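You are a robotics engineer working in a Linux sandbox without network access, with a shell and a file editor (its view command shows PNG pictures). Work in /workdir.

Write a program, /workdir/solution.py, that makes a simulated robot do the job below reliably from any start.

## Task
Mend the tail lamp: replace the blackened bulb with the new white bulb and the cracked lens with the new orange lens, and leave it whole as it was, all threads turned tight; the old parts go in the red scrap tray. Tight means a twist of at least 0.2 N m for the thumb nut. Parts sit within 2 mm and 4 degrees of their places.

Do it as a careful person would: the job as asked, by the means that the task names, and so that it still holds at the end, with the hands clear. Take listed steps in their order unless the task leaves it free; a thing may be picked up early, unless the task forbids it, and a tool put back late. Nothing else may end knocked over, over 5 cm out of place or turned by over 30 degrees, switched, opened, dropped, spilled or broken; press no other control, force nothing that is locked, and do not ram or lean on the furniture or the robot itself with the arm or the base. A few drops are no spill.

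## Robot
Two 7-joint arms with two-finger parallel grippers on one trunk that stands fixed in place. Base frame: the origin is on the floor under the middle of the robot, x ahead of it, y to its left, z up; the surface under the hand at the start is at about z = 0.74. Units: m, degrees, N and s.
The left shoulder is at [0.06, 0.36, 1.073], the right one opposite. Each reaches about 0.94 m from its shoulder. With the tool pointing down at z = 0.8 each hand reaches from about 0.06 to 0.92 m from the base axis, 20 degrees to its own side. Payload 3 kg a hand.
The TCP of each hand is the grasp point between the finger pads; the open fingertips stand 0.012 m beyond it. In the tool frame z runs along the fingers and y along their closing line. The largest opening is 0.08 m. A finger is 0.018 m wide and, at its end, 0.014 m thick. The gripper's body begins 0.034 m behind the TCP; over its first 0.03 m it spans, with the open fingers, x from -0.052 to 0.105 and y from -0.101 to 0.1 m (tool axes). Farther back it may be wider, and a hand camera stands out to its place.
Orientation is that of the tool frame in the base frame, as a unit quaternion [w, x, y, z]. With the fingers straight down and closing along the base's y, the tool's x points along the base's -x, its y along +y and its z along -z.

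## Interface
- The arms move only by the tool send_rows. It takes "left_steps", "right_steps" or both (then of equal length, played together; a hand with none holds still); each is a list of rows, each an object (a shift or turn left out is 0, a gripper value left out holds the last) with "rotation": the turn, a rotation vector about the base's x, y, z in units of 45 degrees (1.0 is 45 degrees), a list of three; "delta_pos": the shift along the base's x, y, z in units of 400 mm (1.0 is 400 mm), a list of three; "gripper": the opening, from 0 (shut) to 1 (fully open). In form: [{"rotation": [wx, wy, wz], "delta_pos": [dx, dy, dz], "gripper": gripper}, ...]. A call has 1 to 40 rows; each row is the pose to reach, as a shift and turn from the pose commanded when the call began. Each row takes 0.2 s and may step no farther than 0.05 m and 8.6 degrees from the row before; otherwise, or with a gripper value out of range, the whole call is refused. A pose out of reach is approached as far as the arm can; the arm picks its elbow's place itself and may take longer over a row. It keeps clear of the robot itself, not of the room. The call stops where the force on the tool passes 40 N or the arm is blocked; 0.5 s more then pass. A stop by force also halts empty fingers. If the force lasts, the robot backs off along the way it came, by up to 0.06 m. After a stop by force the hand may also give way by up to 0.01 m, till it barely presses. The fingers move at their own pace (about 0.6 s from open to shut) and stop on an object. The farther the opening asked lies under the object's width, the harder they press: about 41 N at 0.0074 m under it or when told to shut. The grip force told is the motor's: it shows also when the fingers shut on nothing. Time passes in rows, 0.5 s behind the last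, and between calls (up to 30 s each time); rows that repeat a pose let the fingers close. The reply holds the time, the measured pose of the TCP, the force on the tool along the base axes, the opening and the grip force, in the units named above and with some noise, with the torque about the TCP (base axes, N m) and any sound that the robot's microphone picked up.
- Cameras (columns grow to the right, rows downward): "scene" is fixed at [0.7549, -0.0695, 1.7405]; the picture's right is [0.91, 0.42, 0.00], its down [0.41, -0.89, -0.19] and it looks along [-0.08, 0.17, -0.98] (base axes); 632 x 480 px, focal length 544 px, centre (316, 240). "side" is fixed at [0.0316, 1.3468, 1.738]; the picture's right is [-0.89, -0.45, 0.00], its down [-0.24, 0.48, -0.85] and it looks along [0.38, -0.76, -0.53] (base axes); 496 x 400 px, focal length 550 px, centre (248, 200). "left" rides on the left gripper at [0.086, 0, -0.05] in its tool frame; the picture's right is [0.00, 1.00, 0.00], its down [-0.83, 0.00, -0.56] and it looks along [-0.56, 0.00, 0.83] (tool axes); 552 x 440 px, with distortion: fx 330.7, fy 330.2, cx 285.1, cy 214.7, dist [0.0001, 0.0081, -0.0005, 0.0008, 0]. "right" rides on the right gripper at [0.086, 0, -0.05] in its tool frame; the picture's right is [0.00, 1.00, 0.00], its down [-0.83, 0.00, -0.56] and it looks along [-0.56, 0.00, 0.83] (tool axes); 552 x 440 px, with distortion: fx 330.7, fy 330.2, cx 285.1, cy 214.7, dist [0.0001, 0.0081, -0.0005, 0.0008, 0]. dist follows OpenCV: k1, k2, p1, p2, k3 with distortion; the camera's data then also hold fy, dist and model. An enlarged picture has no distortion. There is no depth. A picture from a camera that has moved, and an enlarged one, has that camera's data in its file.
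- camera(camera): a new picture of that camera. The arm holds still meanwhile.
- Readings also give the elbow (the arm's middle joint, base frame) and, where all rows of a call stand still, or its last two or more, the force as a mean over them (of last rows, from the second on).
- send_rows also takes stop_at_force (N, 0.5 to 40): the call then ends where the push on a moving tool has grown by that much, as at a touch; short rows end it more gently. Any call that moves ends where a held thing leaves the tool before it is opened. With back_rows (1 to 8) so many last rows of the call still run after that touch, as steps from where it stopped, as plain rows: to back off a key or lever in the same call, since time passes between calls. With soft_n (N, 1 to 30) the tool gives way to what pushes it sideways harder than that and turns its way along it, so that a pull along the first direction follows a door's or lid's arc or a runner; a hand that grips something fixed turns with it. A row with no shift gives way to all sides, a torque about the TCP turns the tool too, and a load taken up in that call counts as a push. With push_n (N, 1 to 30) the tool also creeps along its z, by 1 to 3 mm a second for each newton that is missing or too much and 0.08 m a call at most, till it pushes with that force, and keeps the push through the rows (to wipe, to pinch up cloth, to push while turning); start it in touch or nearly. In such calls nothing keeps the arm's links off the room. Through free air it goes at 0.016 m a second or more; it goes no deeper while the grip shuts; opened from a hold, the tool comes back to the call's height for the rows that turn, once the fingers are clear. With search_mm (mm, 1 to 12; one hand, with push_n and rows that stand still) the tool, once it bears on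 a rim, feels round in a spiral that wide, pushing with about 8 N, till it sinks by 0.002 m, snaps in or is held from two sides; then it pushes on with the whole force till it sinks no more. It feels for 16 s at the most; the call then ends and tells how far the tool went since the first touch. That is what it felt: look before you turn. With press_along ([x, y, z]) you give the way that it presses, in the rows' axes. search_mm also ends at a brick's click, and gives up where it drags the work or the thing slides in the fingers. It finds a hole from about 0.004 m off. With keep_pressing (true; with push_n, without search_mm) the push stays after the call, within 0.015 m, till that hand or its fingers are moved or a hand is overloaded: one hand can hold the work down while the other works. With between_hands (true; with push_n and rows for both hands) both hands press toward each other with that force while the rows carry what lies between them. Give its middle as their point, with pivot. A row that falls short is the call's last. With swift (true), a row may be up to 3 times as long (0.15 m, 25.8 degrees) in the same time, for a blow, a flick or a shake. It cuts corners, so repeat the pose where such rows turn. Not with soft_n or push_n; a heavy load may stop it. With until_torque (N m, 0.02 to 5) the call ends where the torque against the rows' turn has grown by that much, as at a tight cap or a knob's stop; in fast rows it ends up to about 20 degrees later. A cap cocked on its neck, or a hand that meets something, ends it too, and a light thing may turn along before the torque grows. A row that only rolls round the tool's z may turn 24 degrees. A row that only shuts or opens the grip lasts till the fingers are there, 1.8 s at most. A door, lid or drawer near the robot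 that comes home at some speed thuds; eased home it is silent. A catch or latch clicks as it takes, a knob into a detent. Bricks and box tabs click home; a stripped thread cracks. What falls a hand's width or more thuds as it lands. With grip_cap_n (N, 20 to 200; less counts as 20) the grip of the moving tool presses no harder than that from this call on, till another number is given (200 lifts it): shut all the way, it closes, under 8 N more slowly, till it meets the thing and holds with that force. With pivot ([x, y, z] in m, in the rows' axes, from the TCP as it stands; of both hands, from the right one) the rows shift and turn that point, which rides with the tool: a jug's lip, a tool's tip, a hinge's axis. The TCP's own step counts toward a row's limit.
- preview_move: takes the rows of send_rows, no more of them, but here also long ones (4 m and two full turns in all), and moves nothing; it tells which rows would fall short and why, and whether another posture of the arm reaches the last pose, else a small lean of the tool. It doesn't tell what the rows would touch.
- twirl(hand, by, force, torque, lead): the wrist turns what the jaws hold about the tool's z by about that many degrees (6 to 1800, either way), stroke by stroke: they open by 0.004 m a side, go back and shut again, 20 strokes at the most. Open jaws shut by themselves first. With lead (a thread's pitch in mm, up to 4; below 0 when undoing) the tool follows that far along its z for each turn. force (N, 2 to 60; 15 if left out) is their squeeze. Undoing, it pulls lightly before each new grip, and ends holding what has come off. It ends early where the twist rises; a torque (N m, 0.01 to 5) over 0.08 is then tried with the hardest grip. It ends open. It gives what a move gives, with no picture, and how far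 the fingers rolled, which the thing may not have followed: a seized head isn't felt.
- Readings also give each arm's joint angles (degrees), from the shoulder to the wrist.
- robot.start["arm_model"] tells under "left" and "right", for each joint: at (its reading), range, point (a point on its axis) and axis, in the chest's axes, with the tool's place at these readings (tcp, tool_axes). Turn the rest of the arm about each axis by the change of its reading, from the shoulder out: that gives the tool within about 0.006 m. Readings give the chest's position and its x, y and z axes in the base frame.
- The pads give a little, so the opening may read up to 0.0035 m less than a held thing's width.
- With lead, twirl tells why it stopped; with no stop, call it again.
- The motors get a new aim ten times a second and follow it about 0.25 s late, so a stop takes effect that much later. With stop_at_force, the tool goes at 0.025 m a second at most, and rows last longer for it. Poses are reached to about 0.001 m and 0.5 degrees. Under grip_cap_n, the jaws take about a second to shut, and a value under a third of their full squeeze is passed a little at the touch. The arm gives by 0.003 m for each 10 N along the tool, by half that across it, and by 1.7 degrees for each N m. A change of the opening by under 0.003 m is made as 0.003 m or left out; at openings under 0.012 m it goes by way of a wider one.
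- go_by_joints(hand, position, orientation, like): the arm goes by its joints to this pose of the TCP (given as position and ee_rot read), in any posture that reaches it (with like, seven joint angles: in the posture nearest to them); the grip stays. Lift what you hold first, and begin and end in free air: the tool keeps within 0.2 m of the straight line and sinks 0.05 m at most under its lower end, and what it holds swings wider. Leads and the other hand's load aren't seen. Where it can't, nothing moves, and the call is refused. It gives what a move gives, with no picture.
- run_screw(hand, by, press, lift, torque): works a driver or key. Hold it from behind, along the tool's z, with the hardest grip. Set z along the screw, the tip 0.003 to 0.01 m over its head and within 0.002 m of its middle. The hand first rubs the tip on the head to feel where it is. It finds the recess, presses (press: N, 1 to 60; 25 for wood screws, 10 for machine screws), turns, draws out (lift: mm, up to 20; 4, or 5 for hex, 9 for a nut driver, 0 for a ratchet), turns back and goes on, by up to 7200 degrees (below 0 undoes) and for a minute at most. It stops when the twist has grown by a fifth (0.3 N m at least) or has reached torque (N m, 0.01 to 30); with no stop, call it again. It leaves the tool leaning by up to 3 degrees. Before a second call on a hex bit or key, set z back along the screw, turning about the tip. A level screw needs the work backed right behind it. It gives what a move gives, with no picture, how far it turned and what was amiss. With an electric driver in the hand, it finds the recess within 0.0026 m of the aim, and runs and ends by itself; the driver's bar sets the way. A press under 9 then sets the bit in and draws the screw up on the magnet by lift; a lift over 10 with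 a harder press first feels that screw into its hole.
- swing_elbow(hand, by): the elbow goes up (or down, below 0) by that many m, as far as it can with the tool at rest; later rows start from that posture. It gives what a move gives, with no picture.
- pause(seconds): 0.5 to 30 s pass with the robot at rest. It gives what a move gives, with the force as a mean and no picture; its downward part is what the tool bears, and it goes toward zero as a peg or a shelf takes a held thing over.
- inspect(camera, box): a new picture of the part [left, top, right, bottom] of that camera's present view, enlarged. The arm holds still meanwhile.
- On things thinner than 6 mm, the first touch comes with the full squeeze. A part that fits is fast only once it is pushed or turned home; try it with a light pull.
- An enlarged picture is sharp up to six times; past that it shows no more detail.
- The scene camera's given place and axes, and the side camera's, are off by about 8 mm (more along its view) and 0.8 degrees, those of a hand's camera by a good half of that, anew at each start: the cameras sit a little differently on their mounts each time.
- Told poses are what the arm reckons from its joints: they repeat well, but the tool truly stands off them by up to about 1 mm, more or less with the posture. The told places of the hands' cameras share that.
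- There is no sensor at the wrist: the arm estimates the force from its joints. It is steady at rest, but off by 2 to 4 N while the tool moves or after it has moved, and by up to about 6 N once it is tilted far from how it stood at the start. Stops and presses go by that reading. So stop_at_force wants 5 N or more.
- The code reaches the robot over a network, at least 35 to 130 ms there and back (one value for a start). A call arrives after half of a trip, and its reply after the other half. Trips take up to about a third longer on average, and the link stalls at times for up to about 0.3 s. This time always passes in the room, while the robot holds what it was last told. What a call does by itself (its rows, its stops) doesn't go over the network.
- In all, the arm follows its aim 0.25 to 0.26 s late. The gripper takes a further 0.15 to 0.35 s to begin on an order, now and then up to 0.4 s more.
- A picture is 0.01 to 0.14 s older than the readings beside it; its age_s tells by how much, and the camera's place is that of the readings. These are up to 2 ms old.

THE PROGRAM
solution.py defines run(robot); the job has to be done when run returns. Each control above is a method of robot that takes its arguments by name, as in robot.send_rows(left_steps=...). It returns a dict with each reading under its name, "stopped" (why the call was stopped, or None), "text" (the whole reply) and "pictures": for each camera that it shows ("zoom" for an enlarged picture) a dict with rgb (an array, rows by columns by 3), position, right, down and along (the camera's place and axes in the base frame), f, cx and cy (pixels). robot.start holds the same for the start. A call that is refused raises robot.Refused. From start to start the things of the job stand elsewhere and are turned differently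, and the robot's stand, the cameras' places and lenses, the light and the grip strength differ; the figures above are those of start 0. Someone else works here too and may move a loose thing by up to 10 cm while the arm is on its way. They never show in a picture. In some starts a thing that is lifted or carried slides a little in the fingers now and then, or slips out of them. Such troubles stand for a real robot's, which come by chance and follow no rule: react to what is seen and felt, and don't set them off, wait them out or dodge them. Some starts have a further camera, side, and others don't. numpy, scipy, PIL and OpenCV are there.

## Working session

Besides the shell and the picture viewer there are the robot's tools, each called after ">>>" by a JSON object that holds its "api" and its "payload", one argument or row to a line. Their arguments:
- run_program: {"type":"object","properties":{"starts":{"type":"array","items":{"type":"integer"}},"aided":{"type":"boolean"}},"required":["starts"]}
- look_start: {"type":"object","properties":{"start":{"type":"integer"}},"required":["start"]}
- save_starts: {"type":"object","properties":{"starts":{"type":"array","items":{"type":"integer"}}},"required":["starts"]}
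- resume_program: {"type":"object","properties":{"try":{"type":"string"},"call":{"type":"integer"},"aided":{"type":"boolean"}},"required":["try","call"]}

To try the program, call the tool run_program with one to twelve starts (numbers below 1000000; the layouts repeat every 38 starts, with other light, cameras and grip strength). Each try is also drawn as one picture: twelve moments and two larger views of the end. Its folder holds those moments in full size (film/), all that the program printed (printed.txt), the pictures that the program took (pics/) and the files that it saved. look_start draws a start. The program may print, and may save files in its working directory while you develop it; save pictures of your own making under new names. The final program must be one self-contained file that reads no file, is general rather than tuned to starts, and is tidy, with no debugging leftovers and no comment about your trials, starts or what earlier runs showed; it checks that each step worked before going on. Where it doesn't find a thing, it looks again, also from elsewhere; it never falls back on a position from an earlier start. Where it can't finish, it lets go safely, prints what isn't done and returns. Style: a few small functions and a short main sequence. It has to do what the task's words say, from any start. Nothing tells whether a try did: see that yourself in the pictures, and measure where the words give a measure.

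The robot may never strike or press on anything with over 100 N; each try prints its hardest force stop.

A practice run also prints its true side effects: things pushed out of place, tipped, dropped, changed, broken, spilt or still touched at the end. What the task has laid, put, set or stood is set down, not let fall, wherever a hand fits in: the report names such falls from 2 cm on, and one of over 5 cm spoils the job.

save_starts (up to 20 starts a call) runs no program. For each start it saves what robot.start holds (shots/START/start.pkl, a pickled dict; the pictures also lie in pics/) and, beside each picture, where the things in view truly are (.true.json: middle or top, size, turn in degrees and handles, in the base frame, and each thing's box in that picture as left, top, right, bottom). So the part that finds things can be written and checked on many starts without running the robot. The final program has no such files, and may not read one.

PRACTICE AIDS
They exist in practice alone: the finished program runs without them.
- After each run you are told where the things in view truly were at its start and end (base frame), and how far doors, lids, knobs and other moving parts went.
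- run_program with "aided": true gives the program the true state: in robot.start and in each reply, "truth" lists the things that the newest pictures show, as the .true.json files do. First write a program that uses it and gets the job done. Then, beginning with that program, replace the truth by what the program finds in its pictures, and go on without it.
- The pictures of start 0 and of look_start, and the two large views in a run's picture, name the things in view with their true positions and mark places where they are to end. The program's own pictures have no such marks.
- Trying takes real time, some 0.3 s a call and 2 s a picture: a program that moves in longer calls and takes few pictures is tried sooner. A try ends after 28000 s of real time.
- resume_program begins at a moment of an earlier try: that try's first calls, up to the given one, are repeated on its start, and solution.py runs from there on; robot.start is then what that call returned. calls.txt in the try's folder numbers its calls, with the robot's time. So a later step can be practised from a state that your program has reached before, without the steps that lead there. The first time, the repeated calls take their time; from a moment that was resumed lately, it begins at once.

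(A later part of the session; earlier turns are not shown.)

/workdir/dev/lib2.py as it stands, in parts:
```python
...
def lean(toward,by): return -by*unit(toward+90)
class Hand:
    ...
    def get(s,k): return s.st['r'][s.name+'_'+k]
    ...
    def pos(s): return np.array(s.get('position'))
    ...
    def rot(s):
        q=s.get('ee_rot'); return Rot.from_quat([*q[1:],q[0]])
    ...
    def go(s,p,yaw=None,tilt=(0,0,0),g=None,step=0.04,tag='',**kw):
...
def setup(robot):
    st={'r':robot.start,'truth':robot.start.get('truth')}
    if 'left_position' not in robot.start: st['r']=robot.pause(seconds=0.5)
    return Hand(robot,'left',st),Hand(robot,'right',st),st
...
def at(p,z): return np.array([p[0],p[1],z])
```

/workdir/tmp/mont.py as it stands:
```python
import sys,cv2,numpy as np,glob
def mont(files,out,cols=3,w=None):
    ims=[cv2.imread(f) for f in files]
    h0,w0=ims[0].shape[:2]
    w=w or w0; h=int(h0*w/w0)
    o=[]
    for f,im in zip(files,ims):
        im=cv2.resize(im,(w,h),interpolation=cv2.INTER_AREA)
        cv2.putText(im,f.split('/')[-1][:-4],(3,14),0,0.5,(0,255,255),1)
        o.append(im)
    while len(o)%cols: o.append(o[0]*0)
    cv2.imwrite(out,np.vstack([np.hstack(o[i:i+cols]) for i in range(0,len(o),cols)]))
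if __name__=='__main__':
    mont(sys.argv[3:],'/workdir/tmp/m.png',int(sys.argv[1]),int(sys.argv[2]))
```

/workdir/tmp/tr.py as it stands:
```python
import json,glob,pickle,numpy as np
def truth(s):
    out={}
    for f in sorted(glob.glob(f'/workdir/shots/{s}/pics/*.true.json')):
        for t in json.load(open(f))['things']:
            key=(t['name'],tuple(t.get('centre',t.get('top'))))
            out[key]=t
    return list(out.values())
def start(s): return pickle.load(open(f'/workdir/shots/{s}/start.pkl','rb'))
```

View /workdir/tmp/m.png

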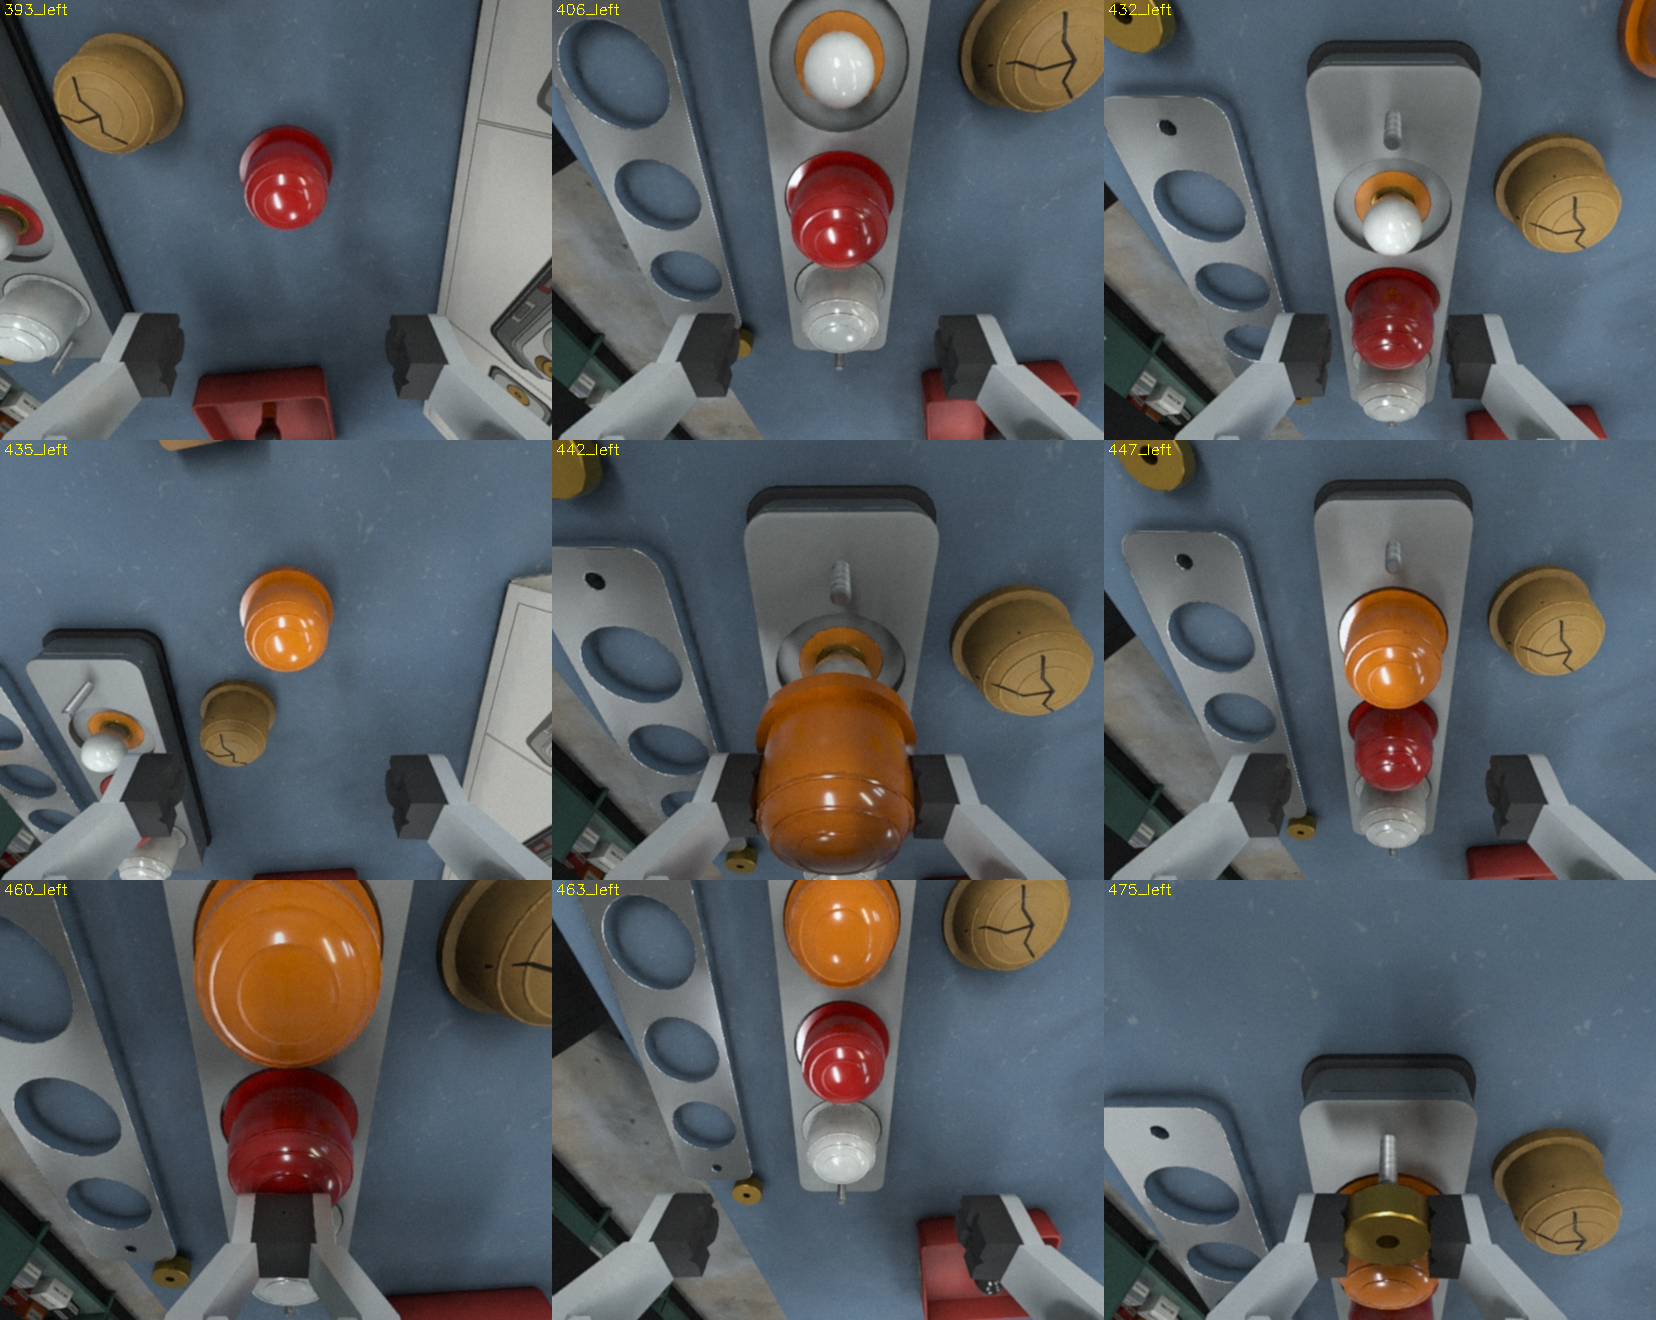

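```bash
cd /workdir; python3 - <<'E'
import sys; sys.path.insert(0,'tmp')
from tr import *
P=np.array([start(s)['left_position']+start(s)['right_position'] for s in range(38)])
print(P.min(0),P.max(0))
print(set(tuple(start(s)['left_ee_rot']) for s in range(38)))
for s in range(38):
    T={t['name']:t for t in truth(s) if 'centre' in t}
    r=lambda n,sh: round(float(np.hypot(T[n]['centre'][0]-0.06,T[n]['centre'][1]-sh)),3) if n in T else None
    a,b,c,d=r('tail lamp body',0.36),r('tail lamp body',-0.36),r('white bulb',.36),r('orange lens',.36)
    if min(a,b)>0.765 or (c or 1)>0.77 or (d or 1)>0.77: print(s,'lamp',a,b,'bulb',c,T.get('white bulb',{}).get('centre'),'lens',d,T.get('orange lens',{}).get('centre'))
p=start(3)['pictures']['left']; print({k:v for k,v in p.items() if k!='rgb'})
E
cat > dev/e14.py <<'E'
import json
def run(robot):
    L,R,st=setup(robot); T={}; log=[]
    def look(H,tag):
        p=H.look()
        for t in st['truth']:
            if 'centre' in t: T[t['name']+(str(t['centre']) if 'nut' in t['name'] else '')]=t
        log.append(dict(tag=tag,hand=H.name,pos=H.pos.tolist(),quat=H.rot.as_quat().tolist(),w=H.get('gripper_width'),truth=st['truth']))
        json.dump(log,open('log.json','w'))
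    def within(H,p,r=0.74):
        sh=np.array([0.06,0.36*H.side,p[2]]); d=np.array(p)-sh; n=np.linalg.norm(d); q=sh+d*min(1,r/n); q[0]=min(q[0],0.74); return q
    R.go([0.58,-0.35,1.12],0,lean(180,20)); L.go([0.58,0.45,1.12],0,lean(180,20)); look(L,'survey'); look(R,'survey')
    R.go([0.62,-0.08,1.12],0,lean(180,10)); look(R,'survey'); R.go([0.45,-0.42,1.05],0)
    L.go([0.68,0.33,1.12],0,lean(180,10)); look(L,'survey'); L.go([0.56,0.12,1.12],0,lean(180,22)); look(L,'survey')
    C=np.array(T['tail lamp body']['centre']); ly=T['tail lamp body']['yaw']
    for H in (L,R):
        p=within(H,at(C,0.92)); b=np.degrees(np.arctan2(p[1]-0.36*H.side,p[0]-0.06))
        H.go(at(p,1.0))
        for a in (90,0,-90,-180):
            H.go(p,b+a*H.side); look(H,'calib')
        if H is L:
            for n,t in list(T.items()):
                if any(k in n for k in ('nut','white bulb','orange lens')):
                    q=within(L,at(t['centre'],0.87)); L.go(q,ly if 'nut' in n else 0); look(L,n)
        else:
            t=T['red scrap tray']; R.go(within(R,at(t['centre'],0.9)),0); look(R,'tray')
        H.go([0.45,0.42*H.side,1.05],0)
E
cat dev/lib2.py dev/e14.py > solution.py
```

```text
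[ 0.4304  0.1823  0.9917  0.4067 -0.3003  0.9851] [0.6502 0.4231 1.0852 0.6771 0.053  1.0895]
{(0.001, 0.001, 1.0, 0.0), (0.0, 0.001, 1.0, 0.0), (0.0, 0.0, 1.0, 0.0), (0.0, 0.001, 1.0, 0.001), (0.0, -0.001, 1.0, 0.0), (0.0, -0.001, 1.0, 0.001), (0.0, 0.0, 1.0, -0.001), (0.001, 0.002, 1.0, 0.001), (0.001, 0.0, 1.0, 0.0)}
2 lamp 0.782 0.861 bulb 0.821 [0.878, 0.295, 0.751] lens 0.557 [0.601, 0.226, 0.76]
6 lamp 0.769 0.815 bulb 0.595 [0.64, 0.228, 0.751] lens 0.627 [0.686, 0.327, 0.76]
10 lamp 0.789 0.809 bulb 0.622 [0.672, 0.247, 0.751] lens 0.549 [0.599, 0.258, 0.76]
13 lamp 0.798 0.883 bulb 0.73 [0.785, 0.278, 0.751] lens 0.65 [0.708, 0.304, 0.76]
15 lamp 0.721 0.774 bulb 0.867 [0.926, 0.31, 0.751] lens 0.694 [0.735, 0.2, 0.76]
17 lamp 0.621 0.641 bulb 0.539 [0.57, 0.187, 0.751] lens 0.775 [0.834, 0.393, 0.76]
18 lamp 0.659 0.876 bulb 0.615 [0.659, 0.5, 0.751] lens 0.885 [0.945, 0.364, 0.76]
21 lamp 0.779 0.779 bulb 0.719 [0.747, 0.149, 0.751] lens 0.574 [0.611, 0.2, 0.76]
22 lamp 0.679 0.816 bulb 0.787 [0.843, 0.285, 0.751] lens 0.641 [0.689, 0.482, 0.76]
27 lamp 0.755 0.785 bulb 0.647 [0.7, 0.268, 0.751] lens 0.828 [0.874, 0.206, 0.76]
31 lamp 0.75 0.842 bulb 0.877 [0.919, 0.183, 0.751] lens 0.545 [0.605, 0.353, 0.76]
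{'position': array([0.4726, 0.3525, 1.0557]), 'right': array([-2.7e-03,  1.0e+00, -1.0e-04]), 'down': array([0.8267, 0.0023, 0.5627]), 'along': array([ 0.5627,  0.0014, -0.8267]), 'f': 330.7, 'cx': 285.1, 'cy': 214.7, 'fy': 330.2, 'dist': array([ 0.0001,  0.0081, -0.0005,  0.0008,  0.    ]), 'model': 'radial', 'age_s': 0.035}
```

>>> {"api": "run_program", "payload": {
  "starts": [2,3,8,13,15,17,18,20,23,27,31,36],
  "aided": true
}}

```text
start 2: the program ran to its end; ended at 69 s after 43 calls; force stops 0; side effects: none; picture: runs/017_start2/film.png
truly, at the start (base frame, m): tail lamp body middle [0.794, 0.091, 0.766], turned -126.0 degrees; orange lens middle [0.601, 0.226, 0.76], turned -26.0 degrees; red lens middle [0.794, 0.091, 0.782], turned -126.0 degrees; white lens middle [0.758, 0.041, 0.782], turned -126.0 degrees; chrome bezel middle [0.794, 0.091, 0.773], turned -126.0 degrees; white bulb middle [0.878, 0.295, 0.751], turned 28.0 degrees; thumb nut middle [0.856, 0.177, 0.786], turned -126.0 degrees; thumb nut middle [0.733, 0.005, 0.786], turned -126.0 degrees; cracked lens middle [0.83, 0.141, 0.782], turned -126.0 degrees; red scrap tray inside top [0.793, -0.136, 0.744], turned 5.0 degrees; red scrap tray middle [0.793, -0.136, 0.755], turned 5.0 degrees; drilled block middle [0.79, 0.335, 0.749], turned -90.0 degrees
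truly, at the end (base frame, m): tail lamp body middle [0.794, 0.091, 0.766], turned -126.0 degrees; orange lens middle [0.601, 0.226, 0.76], turned -26.0 degrees; red lens middle [0.794, 0.091, 0.782], turned -126.0 degrees; white lens middle [0.758, 0.041, 0.782], turned -126.0 degrees; chrome bezel middle [0.794, 0.091, 0.773], turned -126.0 degrees; white bulb middle [0.878, 0.295, 0.751], turned 28.0 degrees; thumb nut middle [0.856, 0.177, 0.786], turned -126.0 degrees; thumb nut middle [0.733, 0.005, 0.786], turned -126.0 degrees; cracked lens middle [0.83, 0.141, 0.782], turned -126.0 degrees; red scrap tray inside top [0.793, -0.136, 0.744], turned 5.0 degrees

start 3: the program ran to its end; ended at 69 s after 43 calls; force stops 0; side effects: none; picture: runs/017_start3/film.png
truly, at the start (base frame, m): tail lamp body middle [0.631, 0.151, 0.766], turned -152.0 degrees; orange lens middle [0.744, 0.328, 0.76], turned 5.0 degrees; red lens middle [0.631, 0.151, 0.782], turned -152.0 degrees; white lens middle [0.576, 0.122, 0.782], turned -152.0 degrees; chrome bezel middle [0.631, 0.151, 0.773], turned -152.0 degrees; white bulb middle [0.534, 0.477, 0.751], turned -25.0 degrees; thumb nut middle [0.725, 0.2, 0.786], turned -152.0 degrees; thumb nut middle [0.537, 0.101, 0.786], turned -152.0 degrees; cracked lens middle [0.686, 0.179, 0.782], turned -152.0 degrees; red scrap tray inside top [0.62, -0.105, 0.744], turned -90.0 degrees; red scrap tray middle [0.62, -0.105, 0.755], turned -90.0 degrees; drilled block middle [0.64, 0.485, 0.749], turned -90.0 degrees; tail lamp leaflet middle [0.908, 0.175, 0.873], turned -84.0 degrees
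truly, at the end (base frame, m): tail lamp body middle [0.631, 0.151, 0.766], turned -152.0 degrees; orange lens middle [0.744, 0.328, 0.76], turned 5.0 degrees; red lens middle [0.631, 0.151, 0.782], turned -152.0 degrees; white lens middle [0.576, 0.122, 0.782], turned -152.0 degrees; chrome bezel middle [0.631, 0.151, 0.773], turned -152.0 degrees; white bulb middle [0.534, 0.477, 0.751], turned -25.0 degrees; thumb nut middle [0.725, 0.2, 0.786], turned -152.0 degrees; thumb nut middle [0.537, 0.101, 0.786], turned -152.0 degrees; cracked lens middle [0.686, 0.179, 0.782], turned -152.0 degrees; red scrap tray inside top [0.62, -0.105, 0.744], turned -90.0 degrees; drilled block middle [0.64, 0.485, 0.749], turned -90.0 degrees

start 8: the program ran to its end; ended at 69 s after 43 calls; force stops 0; side effects: none; picture: runs/017_start8/film.png
truly, at the start (base frame, m): tail lamp body middle [0.655, 0.04, 0.766], turned -16.0 degrees; orange lens middle [0.618, 0.246, 0.76], turned 64.0 degrees; red lens middle [0.655, 0.04, 0.782], turned -16.0 degrees; white lens middle [0.715, 0.023, 0.782], turned -16.0 degrees; chrome bezel middle [0.655, 0.04, 0.773], turned -16.0 degrees; white bulb middle [0.544, 0.348, 0.751], turned 145.0 degrees; thumb nut middle [0.554, 0.07, 0.786], turned -16.0 degrees; thumb nut middle [0.757, 0.01, 0.786], turned -16.0 degrees; cracked lens middle [0.596, 0.057, 0.782], turned -16.0 degrees; red scrap tray inside top [0.72, -0.205, 0.744], turned -90.0 degrees; red scrap tray middle [0.72, -0.205, 0.755], turned -90.0 degrees; drilled block middle [0.74, 0.385, 0.749], turned -90.0 degrees; tail lamp leaflet middle [0.914, -0.042, 0.873], turned -92.0 degrees
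truly, at the end (base frame, m): tail lamp body middle [0.655, 0.04, 0.766], turned -16.0 degrees; orange lens middle [0.618, 0.246, 0.76], turned 64.0 degrees; red lens middle [0.655, 0.04, 0.782], turned -16.0 degrees; white lens middle [0.715, 0.023, 0.782], turned -16.0 degrees; chrome bezel middle [0.655, 0.04, 0.773], turned -16.0 degrees; white bulb middle [0.544, 0.348, 0.751], turned 145.0 degrees; thumb nut middle [0.554, 0.07, 0.786], turned -16.0 degrees; thumb nut middle [0.757, 0.01, 0.786], turned -16.0 degrees; cracked lens middle [0.596, 0.057, 0.782], turned -16.0 degrees; red scrap tray inside top [0.72, -0.205, 0.744], turned -90.0 degrees; drilled block middle [0.74, 0.385, 0.749], turned -90.0 degrees

start 13: the program ran to its end; ended at 67 s after 43 calls; force stops 0; side effects: none; picture: runs/017_start13/film.png
truly, at the start (base frame, m): tail lamp body middle [0.814, 0.099, 0.766], turned -102.0 degrees; orange lens middle [0.708, 0.304, 0.76], turned -3.0 degrees; red lens middle [0.814, 0.099, 0.782], turned -102.0 degrees; white lens middle [0.802, 0.039, 0.782], turned -102.0 degrees; chrome bezel middle [0.814, 0.099, 0.773], turned -102.0 degrees; white bulb middle [0.785, 0.278, 0.751], turned -99.0 degrees; thumb nut middle [0.836, 0.203, 0.786], turned -102.0 degrees; thumb nut middle [0.793, -0.004, 0.786], turned -102.0 degrees; cracked lens middle [0.827, 0.16, 0.782], turned -102.0 degrees; red scrap tray inside top [0.82, -0.155, 0.744], turned -90.0 degrees; red scrap tray middle [0.82, -0.155, 0.755], turned -90.0 degrees; drilled block middle [0.84, 0.435, 0.749], turned -90.0 degrees
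truly, at the end (base frame, m): tail lamp body middle [0.814, 0.099, 0.766], turned -102.0 degrees; orange lens middle [0.708, 0.304, 0.76], turned -3.0 degrees; red lens middle [0.814, 0.099, 0.782], turned -102.0 degrees; white lens middle [0.802, 0.039, 0.782], turned -102.0 degrees; chrome bezel middle [0.814, 0.099, 0.773], turned -102.0 degrees; white bulb middle [0.785, 0.278, 0.751], turned -99.0 degrees; thumb nut middle [0.836, 0.203, 0.786], turned -102.0 degrees; thumb nut middle [0.793, -0.004, 0.786], turned -102.0 degrees; cracked lens middle [0.827, 0.16, 0.782], turned -102.0 degrees; red scrap tray inside top [0.82, -0.155, 0.744], turned -90.0 degrees

start 15: the program ran to its end; ended at 64 s after 43 calls; force stops 0; side effects: none; picture: runs/017_start15/film.png
truly, at the start (base frame, m): tail lamp body middle [0.713, 0.055, 0.766], turned -26.0 degrees; orange lens middle [0.735, 0.2, 0.76], turned 34.0 degrees; red lens middle [0.713, 0.055, 0.782], turned -26.0 degrees; white lens middle [0.769, 0.027, 0.782], turned -26.0 degrees; chrome bezel middle [0.713, 0.055, 0.773], turned -26.0 degrees; white bulb middle [0.926, 0.31, 0.751], turned 107.0 degrees; thumb nut middle [0.618, 0.101, 0.786], turned -26.0 degrees; thumb nut middle [0.809, 0.008, 0.786], turned -26.0 degrees; cracked lens middle [0.657, 0.082, 0.782], turned -26.0 degrees; red scrap tray inside top [0.77, -0.155, 0.744], turned -90.0 degrees; red scrap tray middle [0.77, -0.155, 0.755], turned -90.0 degrees
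truly, at the end (base frame, m): tail lamp body middle [0.713, 0.055, 0.766], turned -26.0 degrees; orange lens middle [0.735, 0.2, 0.76], turned 34.0 degrees; red lens middle [0.713, 0.055, 0.782], turned -26.0 degrees; white lens middle [0.769, 0.027, 0.782], turned -26.0 degrees; chrome bezel middle [0.713, 0.055, 0.773], turned -26.0 degrees; white bulb middle [0.926, 0.31, 0.751], turned 107.0 degrees; thumb nut middle [0.618, 0.101, 0.786], turned -26.0 degrees; thumb nut middle [0.809, 0.008, 0.786], turned -26.0 degrees; cracked lens middle [0.657, 0.082, 0.782], turned -26.0 degrees; red scrap tray inside top [0.77, -0.155, 0.744], turned -90.0 degrees

start 17: the program ran to its end; ended at 68 s after 43 calls; force stops 0; side effects: none; picture: runs/017_start17/film.png
truly, at the start (base frame, m): tail lamp body middle [0.578, 0.017, 0.766], turned -85.0 degrees; orange lens middle [0.834, 0.393, 0.76], turned -29.0 degrees; red lens middle [0.578, 0.017, 0.782], turned -85.0 degrees; white lens middle [0.584, -0.045, 0.782], turned -85.0 degrees; chrome bezel middle [0.578, 0.017, 0.773], turned -85.0 degrees; white bulb middle [0.57, 0.187, 0.751], turned 174.0 degrees; thumb nut middle [0.568, 0.123, 0.786], turned -85.0 degrees; thumb nut middle [0.587, -0.089, 0.786], turned -85.0 degrees; cracked lens middle [0.572, 0.079, 0.782], turned -85.0 degrees; red scrap tray inside top [0.761, 0.129, 0.744], turned -134.0 degrees; drilled block middle [0.74, 0.435, 0.749], turned -90.0 degrees; red scrap tray middle [0.761, 0.129, 0.755], turned -134.0 degrees
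truly, at the end (base frame, m): tail lamp body middle [0.578, 0.017, 0.766], turned -85.0 degrees; orange lens middle [0.834, 0.393, 0.76], turned -29.0 degrees; red lens middle [0.578, 0.017, 0.782], turned -85.0 degrees; white lens middle [0.584, -0.045, 0.782], turned -85.0 degrees; chrome bezel middle [0.578, 0.017, 0.773], turned -85.0 degrees; white bulb middle [0.57, 0.187, 0.751], turned 174.0 degrees; thumb nut middle [0.568, 0.123, 0.786], turned -85.0 degrees; thumb nut middle [0.587, -0.089, 0.786], turned -85.0 degrees; cracked lens middle [0.572, 0.079, 0.782], turned -85.0 degrees; red scrap tray inside top [0.761, 0.129, 0.744], turned -134.0 degrees; drilled block middle [0.74, 0.435, 0.749], turned -90.0 degrees

start 18: the program ran to its end; ended at 74 s after 43 calls; force stops 0; side effects: none; picture: runs/017_start18/film.png
truly, at the start (base frame, m): tail lamp body middle [0.706, 0.232, 0.766], turned -152.0 degrees; orange lens middle [0.945, 0.364, 0.76], turned 135.0 degrees; red lens middle [0.706, 0.232, 0.782], turned -152.0 degrees; white lens middle [0.651, 0.203, 0.782], turned -152.0 degrees; chrome bezel middle [0.706, 0.232, 0.773], turned -152.0 degrees; white bulb middle [0.659, 0.5, 0.751], turned -69.0 degrees; thumb nut middle [0.8, 0.281, 0.786], turned -152.0 degrees; thumb nut middle [0.612, 0.183, 0.786], turned -152.0 degrees; cracked lens middle [0.761, 0.261, 0.782], turned -152.0 degrees; red scrap tray inside top [0.77, -0.105, 0.744], turned -90.0 degrees; red scrap tray middle [0.77, -0.105, 0.755], turned -90.0 degrees; drilled block middle [0.79, 0.485, 0.749], turned -90.0 degrees
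truly, at the end (base frame, m): tail lamp body middle [0.706, 0.232, 0.766], turned -152.0 degrees; orange lens middle [0.945, 0.364, 0.76], turned 135.0 degrees; red lens middle [0.706, 0.232, 0.782], turned -152.0 degrees; white lens middle [0.651, 0.203, 0.782], turned -152.0 degrees; chrome bezel middle [0.706, 0.232, 0.773], turned -152.0 degrees; white bulb middle [0.659, 0.5, 0.751], turned -69.0 degrees; thumb nut middle [0.8, 0.281, 0.786], turned -152.0 degrees; thumb nut middle [0.612, 0.183, 0.786], turned -152.0 degrees; cracked lens middle [0.761, 0.261, 0.782], turned -152.0 degrees; red scrap tray inside top [0.77, -0.105, 0.744], turned -90.0 degrees

start 20: the program ran to its end; ended at 66 s after 43 calls; force stops 0; side effects: none; picture: runs/017_start20/film.png
truly, at the start (base frame, m): tail lamp body middle [0.72, 0.082, 0.766], turned -4.0 degrees; orange lens middle [0.782, 0.249, 0.76], turned -168.0 degrees; red lens middle [0.72, 0.082, 0.782], turned -4.0 degrees; white lens middle [0.782, 0.077, 0.782], turned -4.0 degrees; chrome bezel middle [0.72, 0.082, 0.773], turned -4.0 degrees; white bulb middle [0.641, 0.265, 0.751], turned 99.0 degrees; thumb nut middle [0.614, 0.09, 0.786], turned -4.0 degrees; thumb nut middle [0.826, 0.074, 0.786], turned -4.0 degrees; cracked lens middle [0.658, 0.087, 0.782], turned -4.0 degrees; red scrap tray inside top [0.77, -0.155, 0.744], turned -90.0 degrees; drilled block middle [0.79, 0.435, 0.749], turned -90.0 degrees; red scrap tray middle [0.77, -0.155, 0.755], turned -90.0 degrees
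truly, at the end (base frame, m): tail lamp body middle [0.72, 0.082, 0.766], turned -4.0 degrees; orange lens middle [0.782, 0.249, 0.76], turned -168.0 degrees; red lens middle [0.72, 0.082, 0.782], turned -4.0 degrees; white lens middle [0.782, 0.077, 0.782], turned -4.0 degrees; chrome bezel middle [0.72, 0.082, 0.773], turned -4.0 degrees; white bulb middle [0.641, 0.265, 0.751], turned 99.0 degrees; thumb nut middle [0.614, 0.09, 0.786], turned -4.0 degrees; thumb nut middle [0.826, 0.074, 0.786], turned -4.0 degrees; cracked lens middle [0.658, 0.087, 0.782], turned -4.0 degrees; red scrap tray inside top [0.77, -0.155, 0.744], turned -90.0 degrees

start 23: the program ran to its end; ended at 70 s after 43 calls; force stops 0; side effects: none; picture: runs/017_start23/film.png
truly, at the start (base frame, m): tail lamp body middle [0.784, 0.132, 0.766], turned -63.0 degrees; orange lens middle [0.639, 0.099, 0.76], turned -70.0 degrees; red lens middle [0.784, 0.132, 0.782], turned -63.0 degrees; white lens middle [0.813, 0.077, 0.782], turned -63.0 degrees; chrome bezel middle [0.784, 0.132, 0.773], turned -63.0 degrees; white bulb middle [0.626, 0.236, 0.751], turned 20.0 degrees; thumb nut middle [0.736, 0.226, 0.786], turned -63.0 degrees; thumb nut middle [0.833, 0.037, 0.786], turned -63.0 degrees; cracked lens middle [0.756, 0.187, 0.782], turned -63.0 degrees; red scrap tray inside top [0.77, -0.105, 0.744], turned -90.0 degrees; red scrap tray middle [0.77, -0.105, 0.755], turned -90.0 degrees; drilled block middle [0.79, 0.485, 0.749], turned -90.0 degrees
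truly, at the end (base frame, m): tail lamp body middle [0.784, 0.132, 0.766], turned -63.0 degrees; orange lens middle [0.639, 0.099, 0.76], turned -70.0 degrees; red lens middle [0.784, 0.132, 0.782], turned -63.0 degrees; white lens middle [0.813, 0.077, 0.782], turned -63.0 degrees; chrome bezel middle [0.784, 0.132, 0.773], turned -63.0 degrees; white bulb middle [0.626, 0.236, 0.751], turned 20.0 degrees; thumb nut middle [0.736, 0.226, 0.786], turned -63.0 degrees; thumb nut middle [0.833, 0.037, 0.786], turned -63.0 degrees; cracked lens middle [0.756, 0.187, 0.782], turned -63.0 degrees; red scrap tray inside top [0.77, -0.105, 0.744], turned -90.0 degrees

start 27: the program ran to its end; ended at 69 s after 43 calls; force stops 0; side effects: none; picture: runs/017_start27/film.png
truly, at the start (base frame, m): tail lamp body middle [0.74, 0.033, 0.766], turned -111.0 degrees; orange lens middle [0.874, 0.206, 0.76], turned 154.0 degrees; red lens middle [0.74, 0.033, 0.782], turned -111.0 degrees; white lens middle [0.718, -0.025, 0.782], turned -111.0 degrees; chrome bezel middle [0.74, 0.033, 0.773], turned -111.0 degrees; white bulb middle [0.7, 0.268, 0.751], turned 24.0 degrees; thumb nut middle [0.777, 0.133, 0.786], turned -111.0 degrees; thumb nut middle [0.703, -0.066, 0.786], turned -111.0 degrees; cracked lens middle [0.762, 0.091, 0.782], turned -111.0 degrees; red scrap tray inside top [0.82, -0.205, 0.744], turned -90.0 degrees; red scrap tray middle [0.82, -0.205, 0.755], turned -90.0 degrees
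truly, at the end (base frame, m): tail lamp body middle [0.74, 0.033, 0.766], turned -111.0 degrees; orange lens middle [0.874, 0.206, 0.76], turned 154.0 degrees; red lens middle [0.74, 0.033, 0.782], turned -111.0 degrees; white lens middle [0.718, -0.025, 0.782], turned -111.0 degrees; chrome bezel middle [0.74, 0.033, 0.773], turned -111.0 degrees; white bulb middle [0.7, 0.268, 0.751], turned 24.0 degrees; thumb nut middle [0.777, 0.133, 0.786], turned -111.0 degrees; thumb nut middle [0.703, -0.066, 0.786], turned -111.0 degrees; cracked lens middle [0.762, 0.091, 0.782], turned -111.0 degrees; red scrap tray inside top [0.82, -0.205, 0.744], turned -90.0 degrees

start 31: the program ran to its end; ended at 69 s after 43 calls; force stops 0; side effects: none; picture: runs/017_start31/film.png
truly, at the start (base frame, m): tail lamp body middle [0.764, 0.102, 0.766], turned -111.0 degrees; orange lens middle [0.605, 0.353, 0.76], turned 45.0 degrees; red lens middle [0.764, 0.102, 0.782], turned -111.0 degrees; white lens middle [0.742, 0.044, 0.782], turned -111.0 degrees; chrome bezel middle [0.764, 0.102, 0.773], turned -111.0 degrees; white bulb middle [0.919, 0.183, 0.751], turned -9.0 degrees; thumb nut middle [0.802, 0.201, 0.786], turned -111.0 degrees; thumb nut middle [0.726, 0.003, 0.786], turned -111.0 degrees; cracked lens middle [0.786, 0.16, 0.782], turned -111.0 degrees; red scrap tray inside top [0.77, -0.155, 0.744], turned -90.0 degrees; red scrap tray middle [0.77, -0.155, 0.755], turned -90.0 degrees; drilled block middle [0.79, 0.435, 0.749], turned -90.0 degrees
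truly, at the end (base frame, m): tail lamp body middle [0.764, 0.102, 0.766], turned -111.0 degrees; orange lens middle [0.605, 0.353, 0.76], turned 45.0 degrees; red lens middle [0.764, 0.102, 0.782], turned -111.0 degrees; white lens middle [0.742, 0.044, 0.782], turned -111.0 degrees; chrome bezel middle [0.764, 0.102, 0.773], turned -111.0 degrees; white bulb middle [0.919, 0.183, 0.751], turned -9.0 degrees; thumb nut middle [0.802, 0.201, 0.786], turned -111.0 degrees; thumb nut middle [0.726, 0.003, 0.786], turned -111.0 degrees; cracked lens middle [0.786, 0.16, 0.782], turned -111.0 degrees; red scrap tray inside top [0.77, -0.155, 0.744], turned -90.0 degrees

start 36: the program ran to its end; ended at 72 s after 43 calls; force stops 0; side effects: none; picture: runs/017_start36/film.png
truly, at the start (base frame, m): tail lamp body middle [0.547, 0.298, 0.766], turned -94.0 degrees; orange lens middle [0.667, 0.06, 0.76], turned -29.0 degrees; red lens middle [0.547, 0.298, 0.782], turned -94.0 degrees; white lens middle [0.543, 0.236, 0.782], turned -94.0 degrees; chrome bezel middle [0.547, 0.298, 0.773], turned -94.0 degrees; white bulb middle [0.636, 0.215, 0.751], turned 141.0 degrees; thumb nut middle [0.555, 0.404, 0.786], turned -94.0 degrees; thumb nut middle [0.539, 0.192, 0.786], turned -94.0 degrees; cracked lens middle [0.552, 0.36, 0.782], turned -94.0 degrees; red scrap tray inside top [0.629, -0.122, 0.744], turned -75.0 degrees; red scrap tray middle [0.629, -0.122, 0.755], turned -75.0 degrees
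truly, at the end (base frame, m): tail lamp body middle [0.547, 0.298, 0.766], turned -94.0 degrees; orange lens middle [0.667, 0.06, 0.76], turned -29.0 degrees; red lens middle [0.547, 0.298, 0.782], turned -94.0 degrees; white lens middle [0.543, 0.236, 0.782], turned -94.0 degrees; chrome bezel middle [0.547, 0.298, 0.773], turned -94.0 degrees; white bulb middle [0.636, 0.215, 0.751], turned 141.0 degrees; thumb nut middle [0.555, 0.404, 0.786], turned -94.0 degrees; thumb nut middle [0.539, 0.192, 0.786], turned -94.0 degrees; cracked lens middle [0.552, 0.36, 0.782], turned -94.0 degrees; red scrap tray inside top [0.629, -0.122, 0.744], turned -75.0 degrees; drilled block middle [0.74, 0.335, 0.749], turned -90.0 degrees
```

```bash
cd /workdir; ls runs/017_start2 runs/017_start2/pics | tr '\n' ' '; python3 - <<'E'
import glob,sys
sys.path.insert(0,'tmp')
from mont import mont
f=[]
for s in (2,3,8,13,15,17,18,20,23,27,31,36):
    g=sorted(x for x in glob.glob(f'runs/017_start{s}/pics/*.png') if '000_' not in x)
    f+= [g[3],g[4]]
mont(f,'tmp/m.png',4,440)
E
```

```text
runs/017_start2: calls.txt film film.png log.json pics printed.txt solution.py  runs/017_start2/pics: 000_left.json 000_left.png 000_right.json 000_right.png 000_scene.json 000_scene.png 000_side.json 000_side.png 003_left.json 003_left.png 004_right.json 004_right.png 007_right.json 007_right.png 010_left.json 010_left.png 013_left.json 013_left.png 016_left.json 016_left.png 019_left.json 019_left.png 021_left.json 021_left.png 024_left.json 024_left.png 028_left.json 028_left.png 030_left.json 030_left.png 033_left.json 033_left.png 035_left.json 035_left.png 041_right.json 041_right.png 043_right.json 043_right.png 046_right.json 046_right.png 048_right.json 048_right.png 052_right.json 052_right.png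 
```

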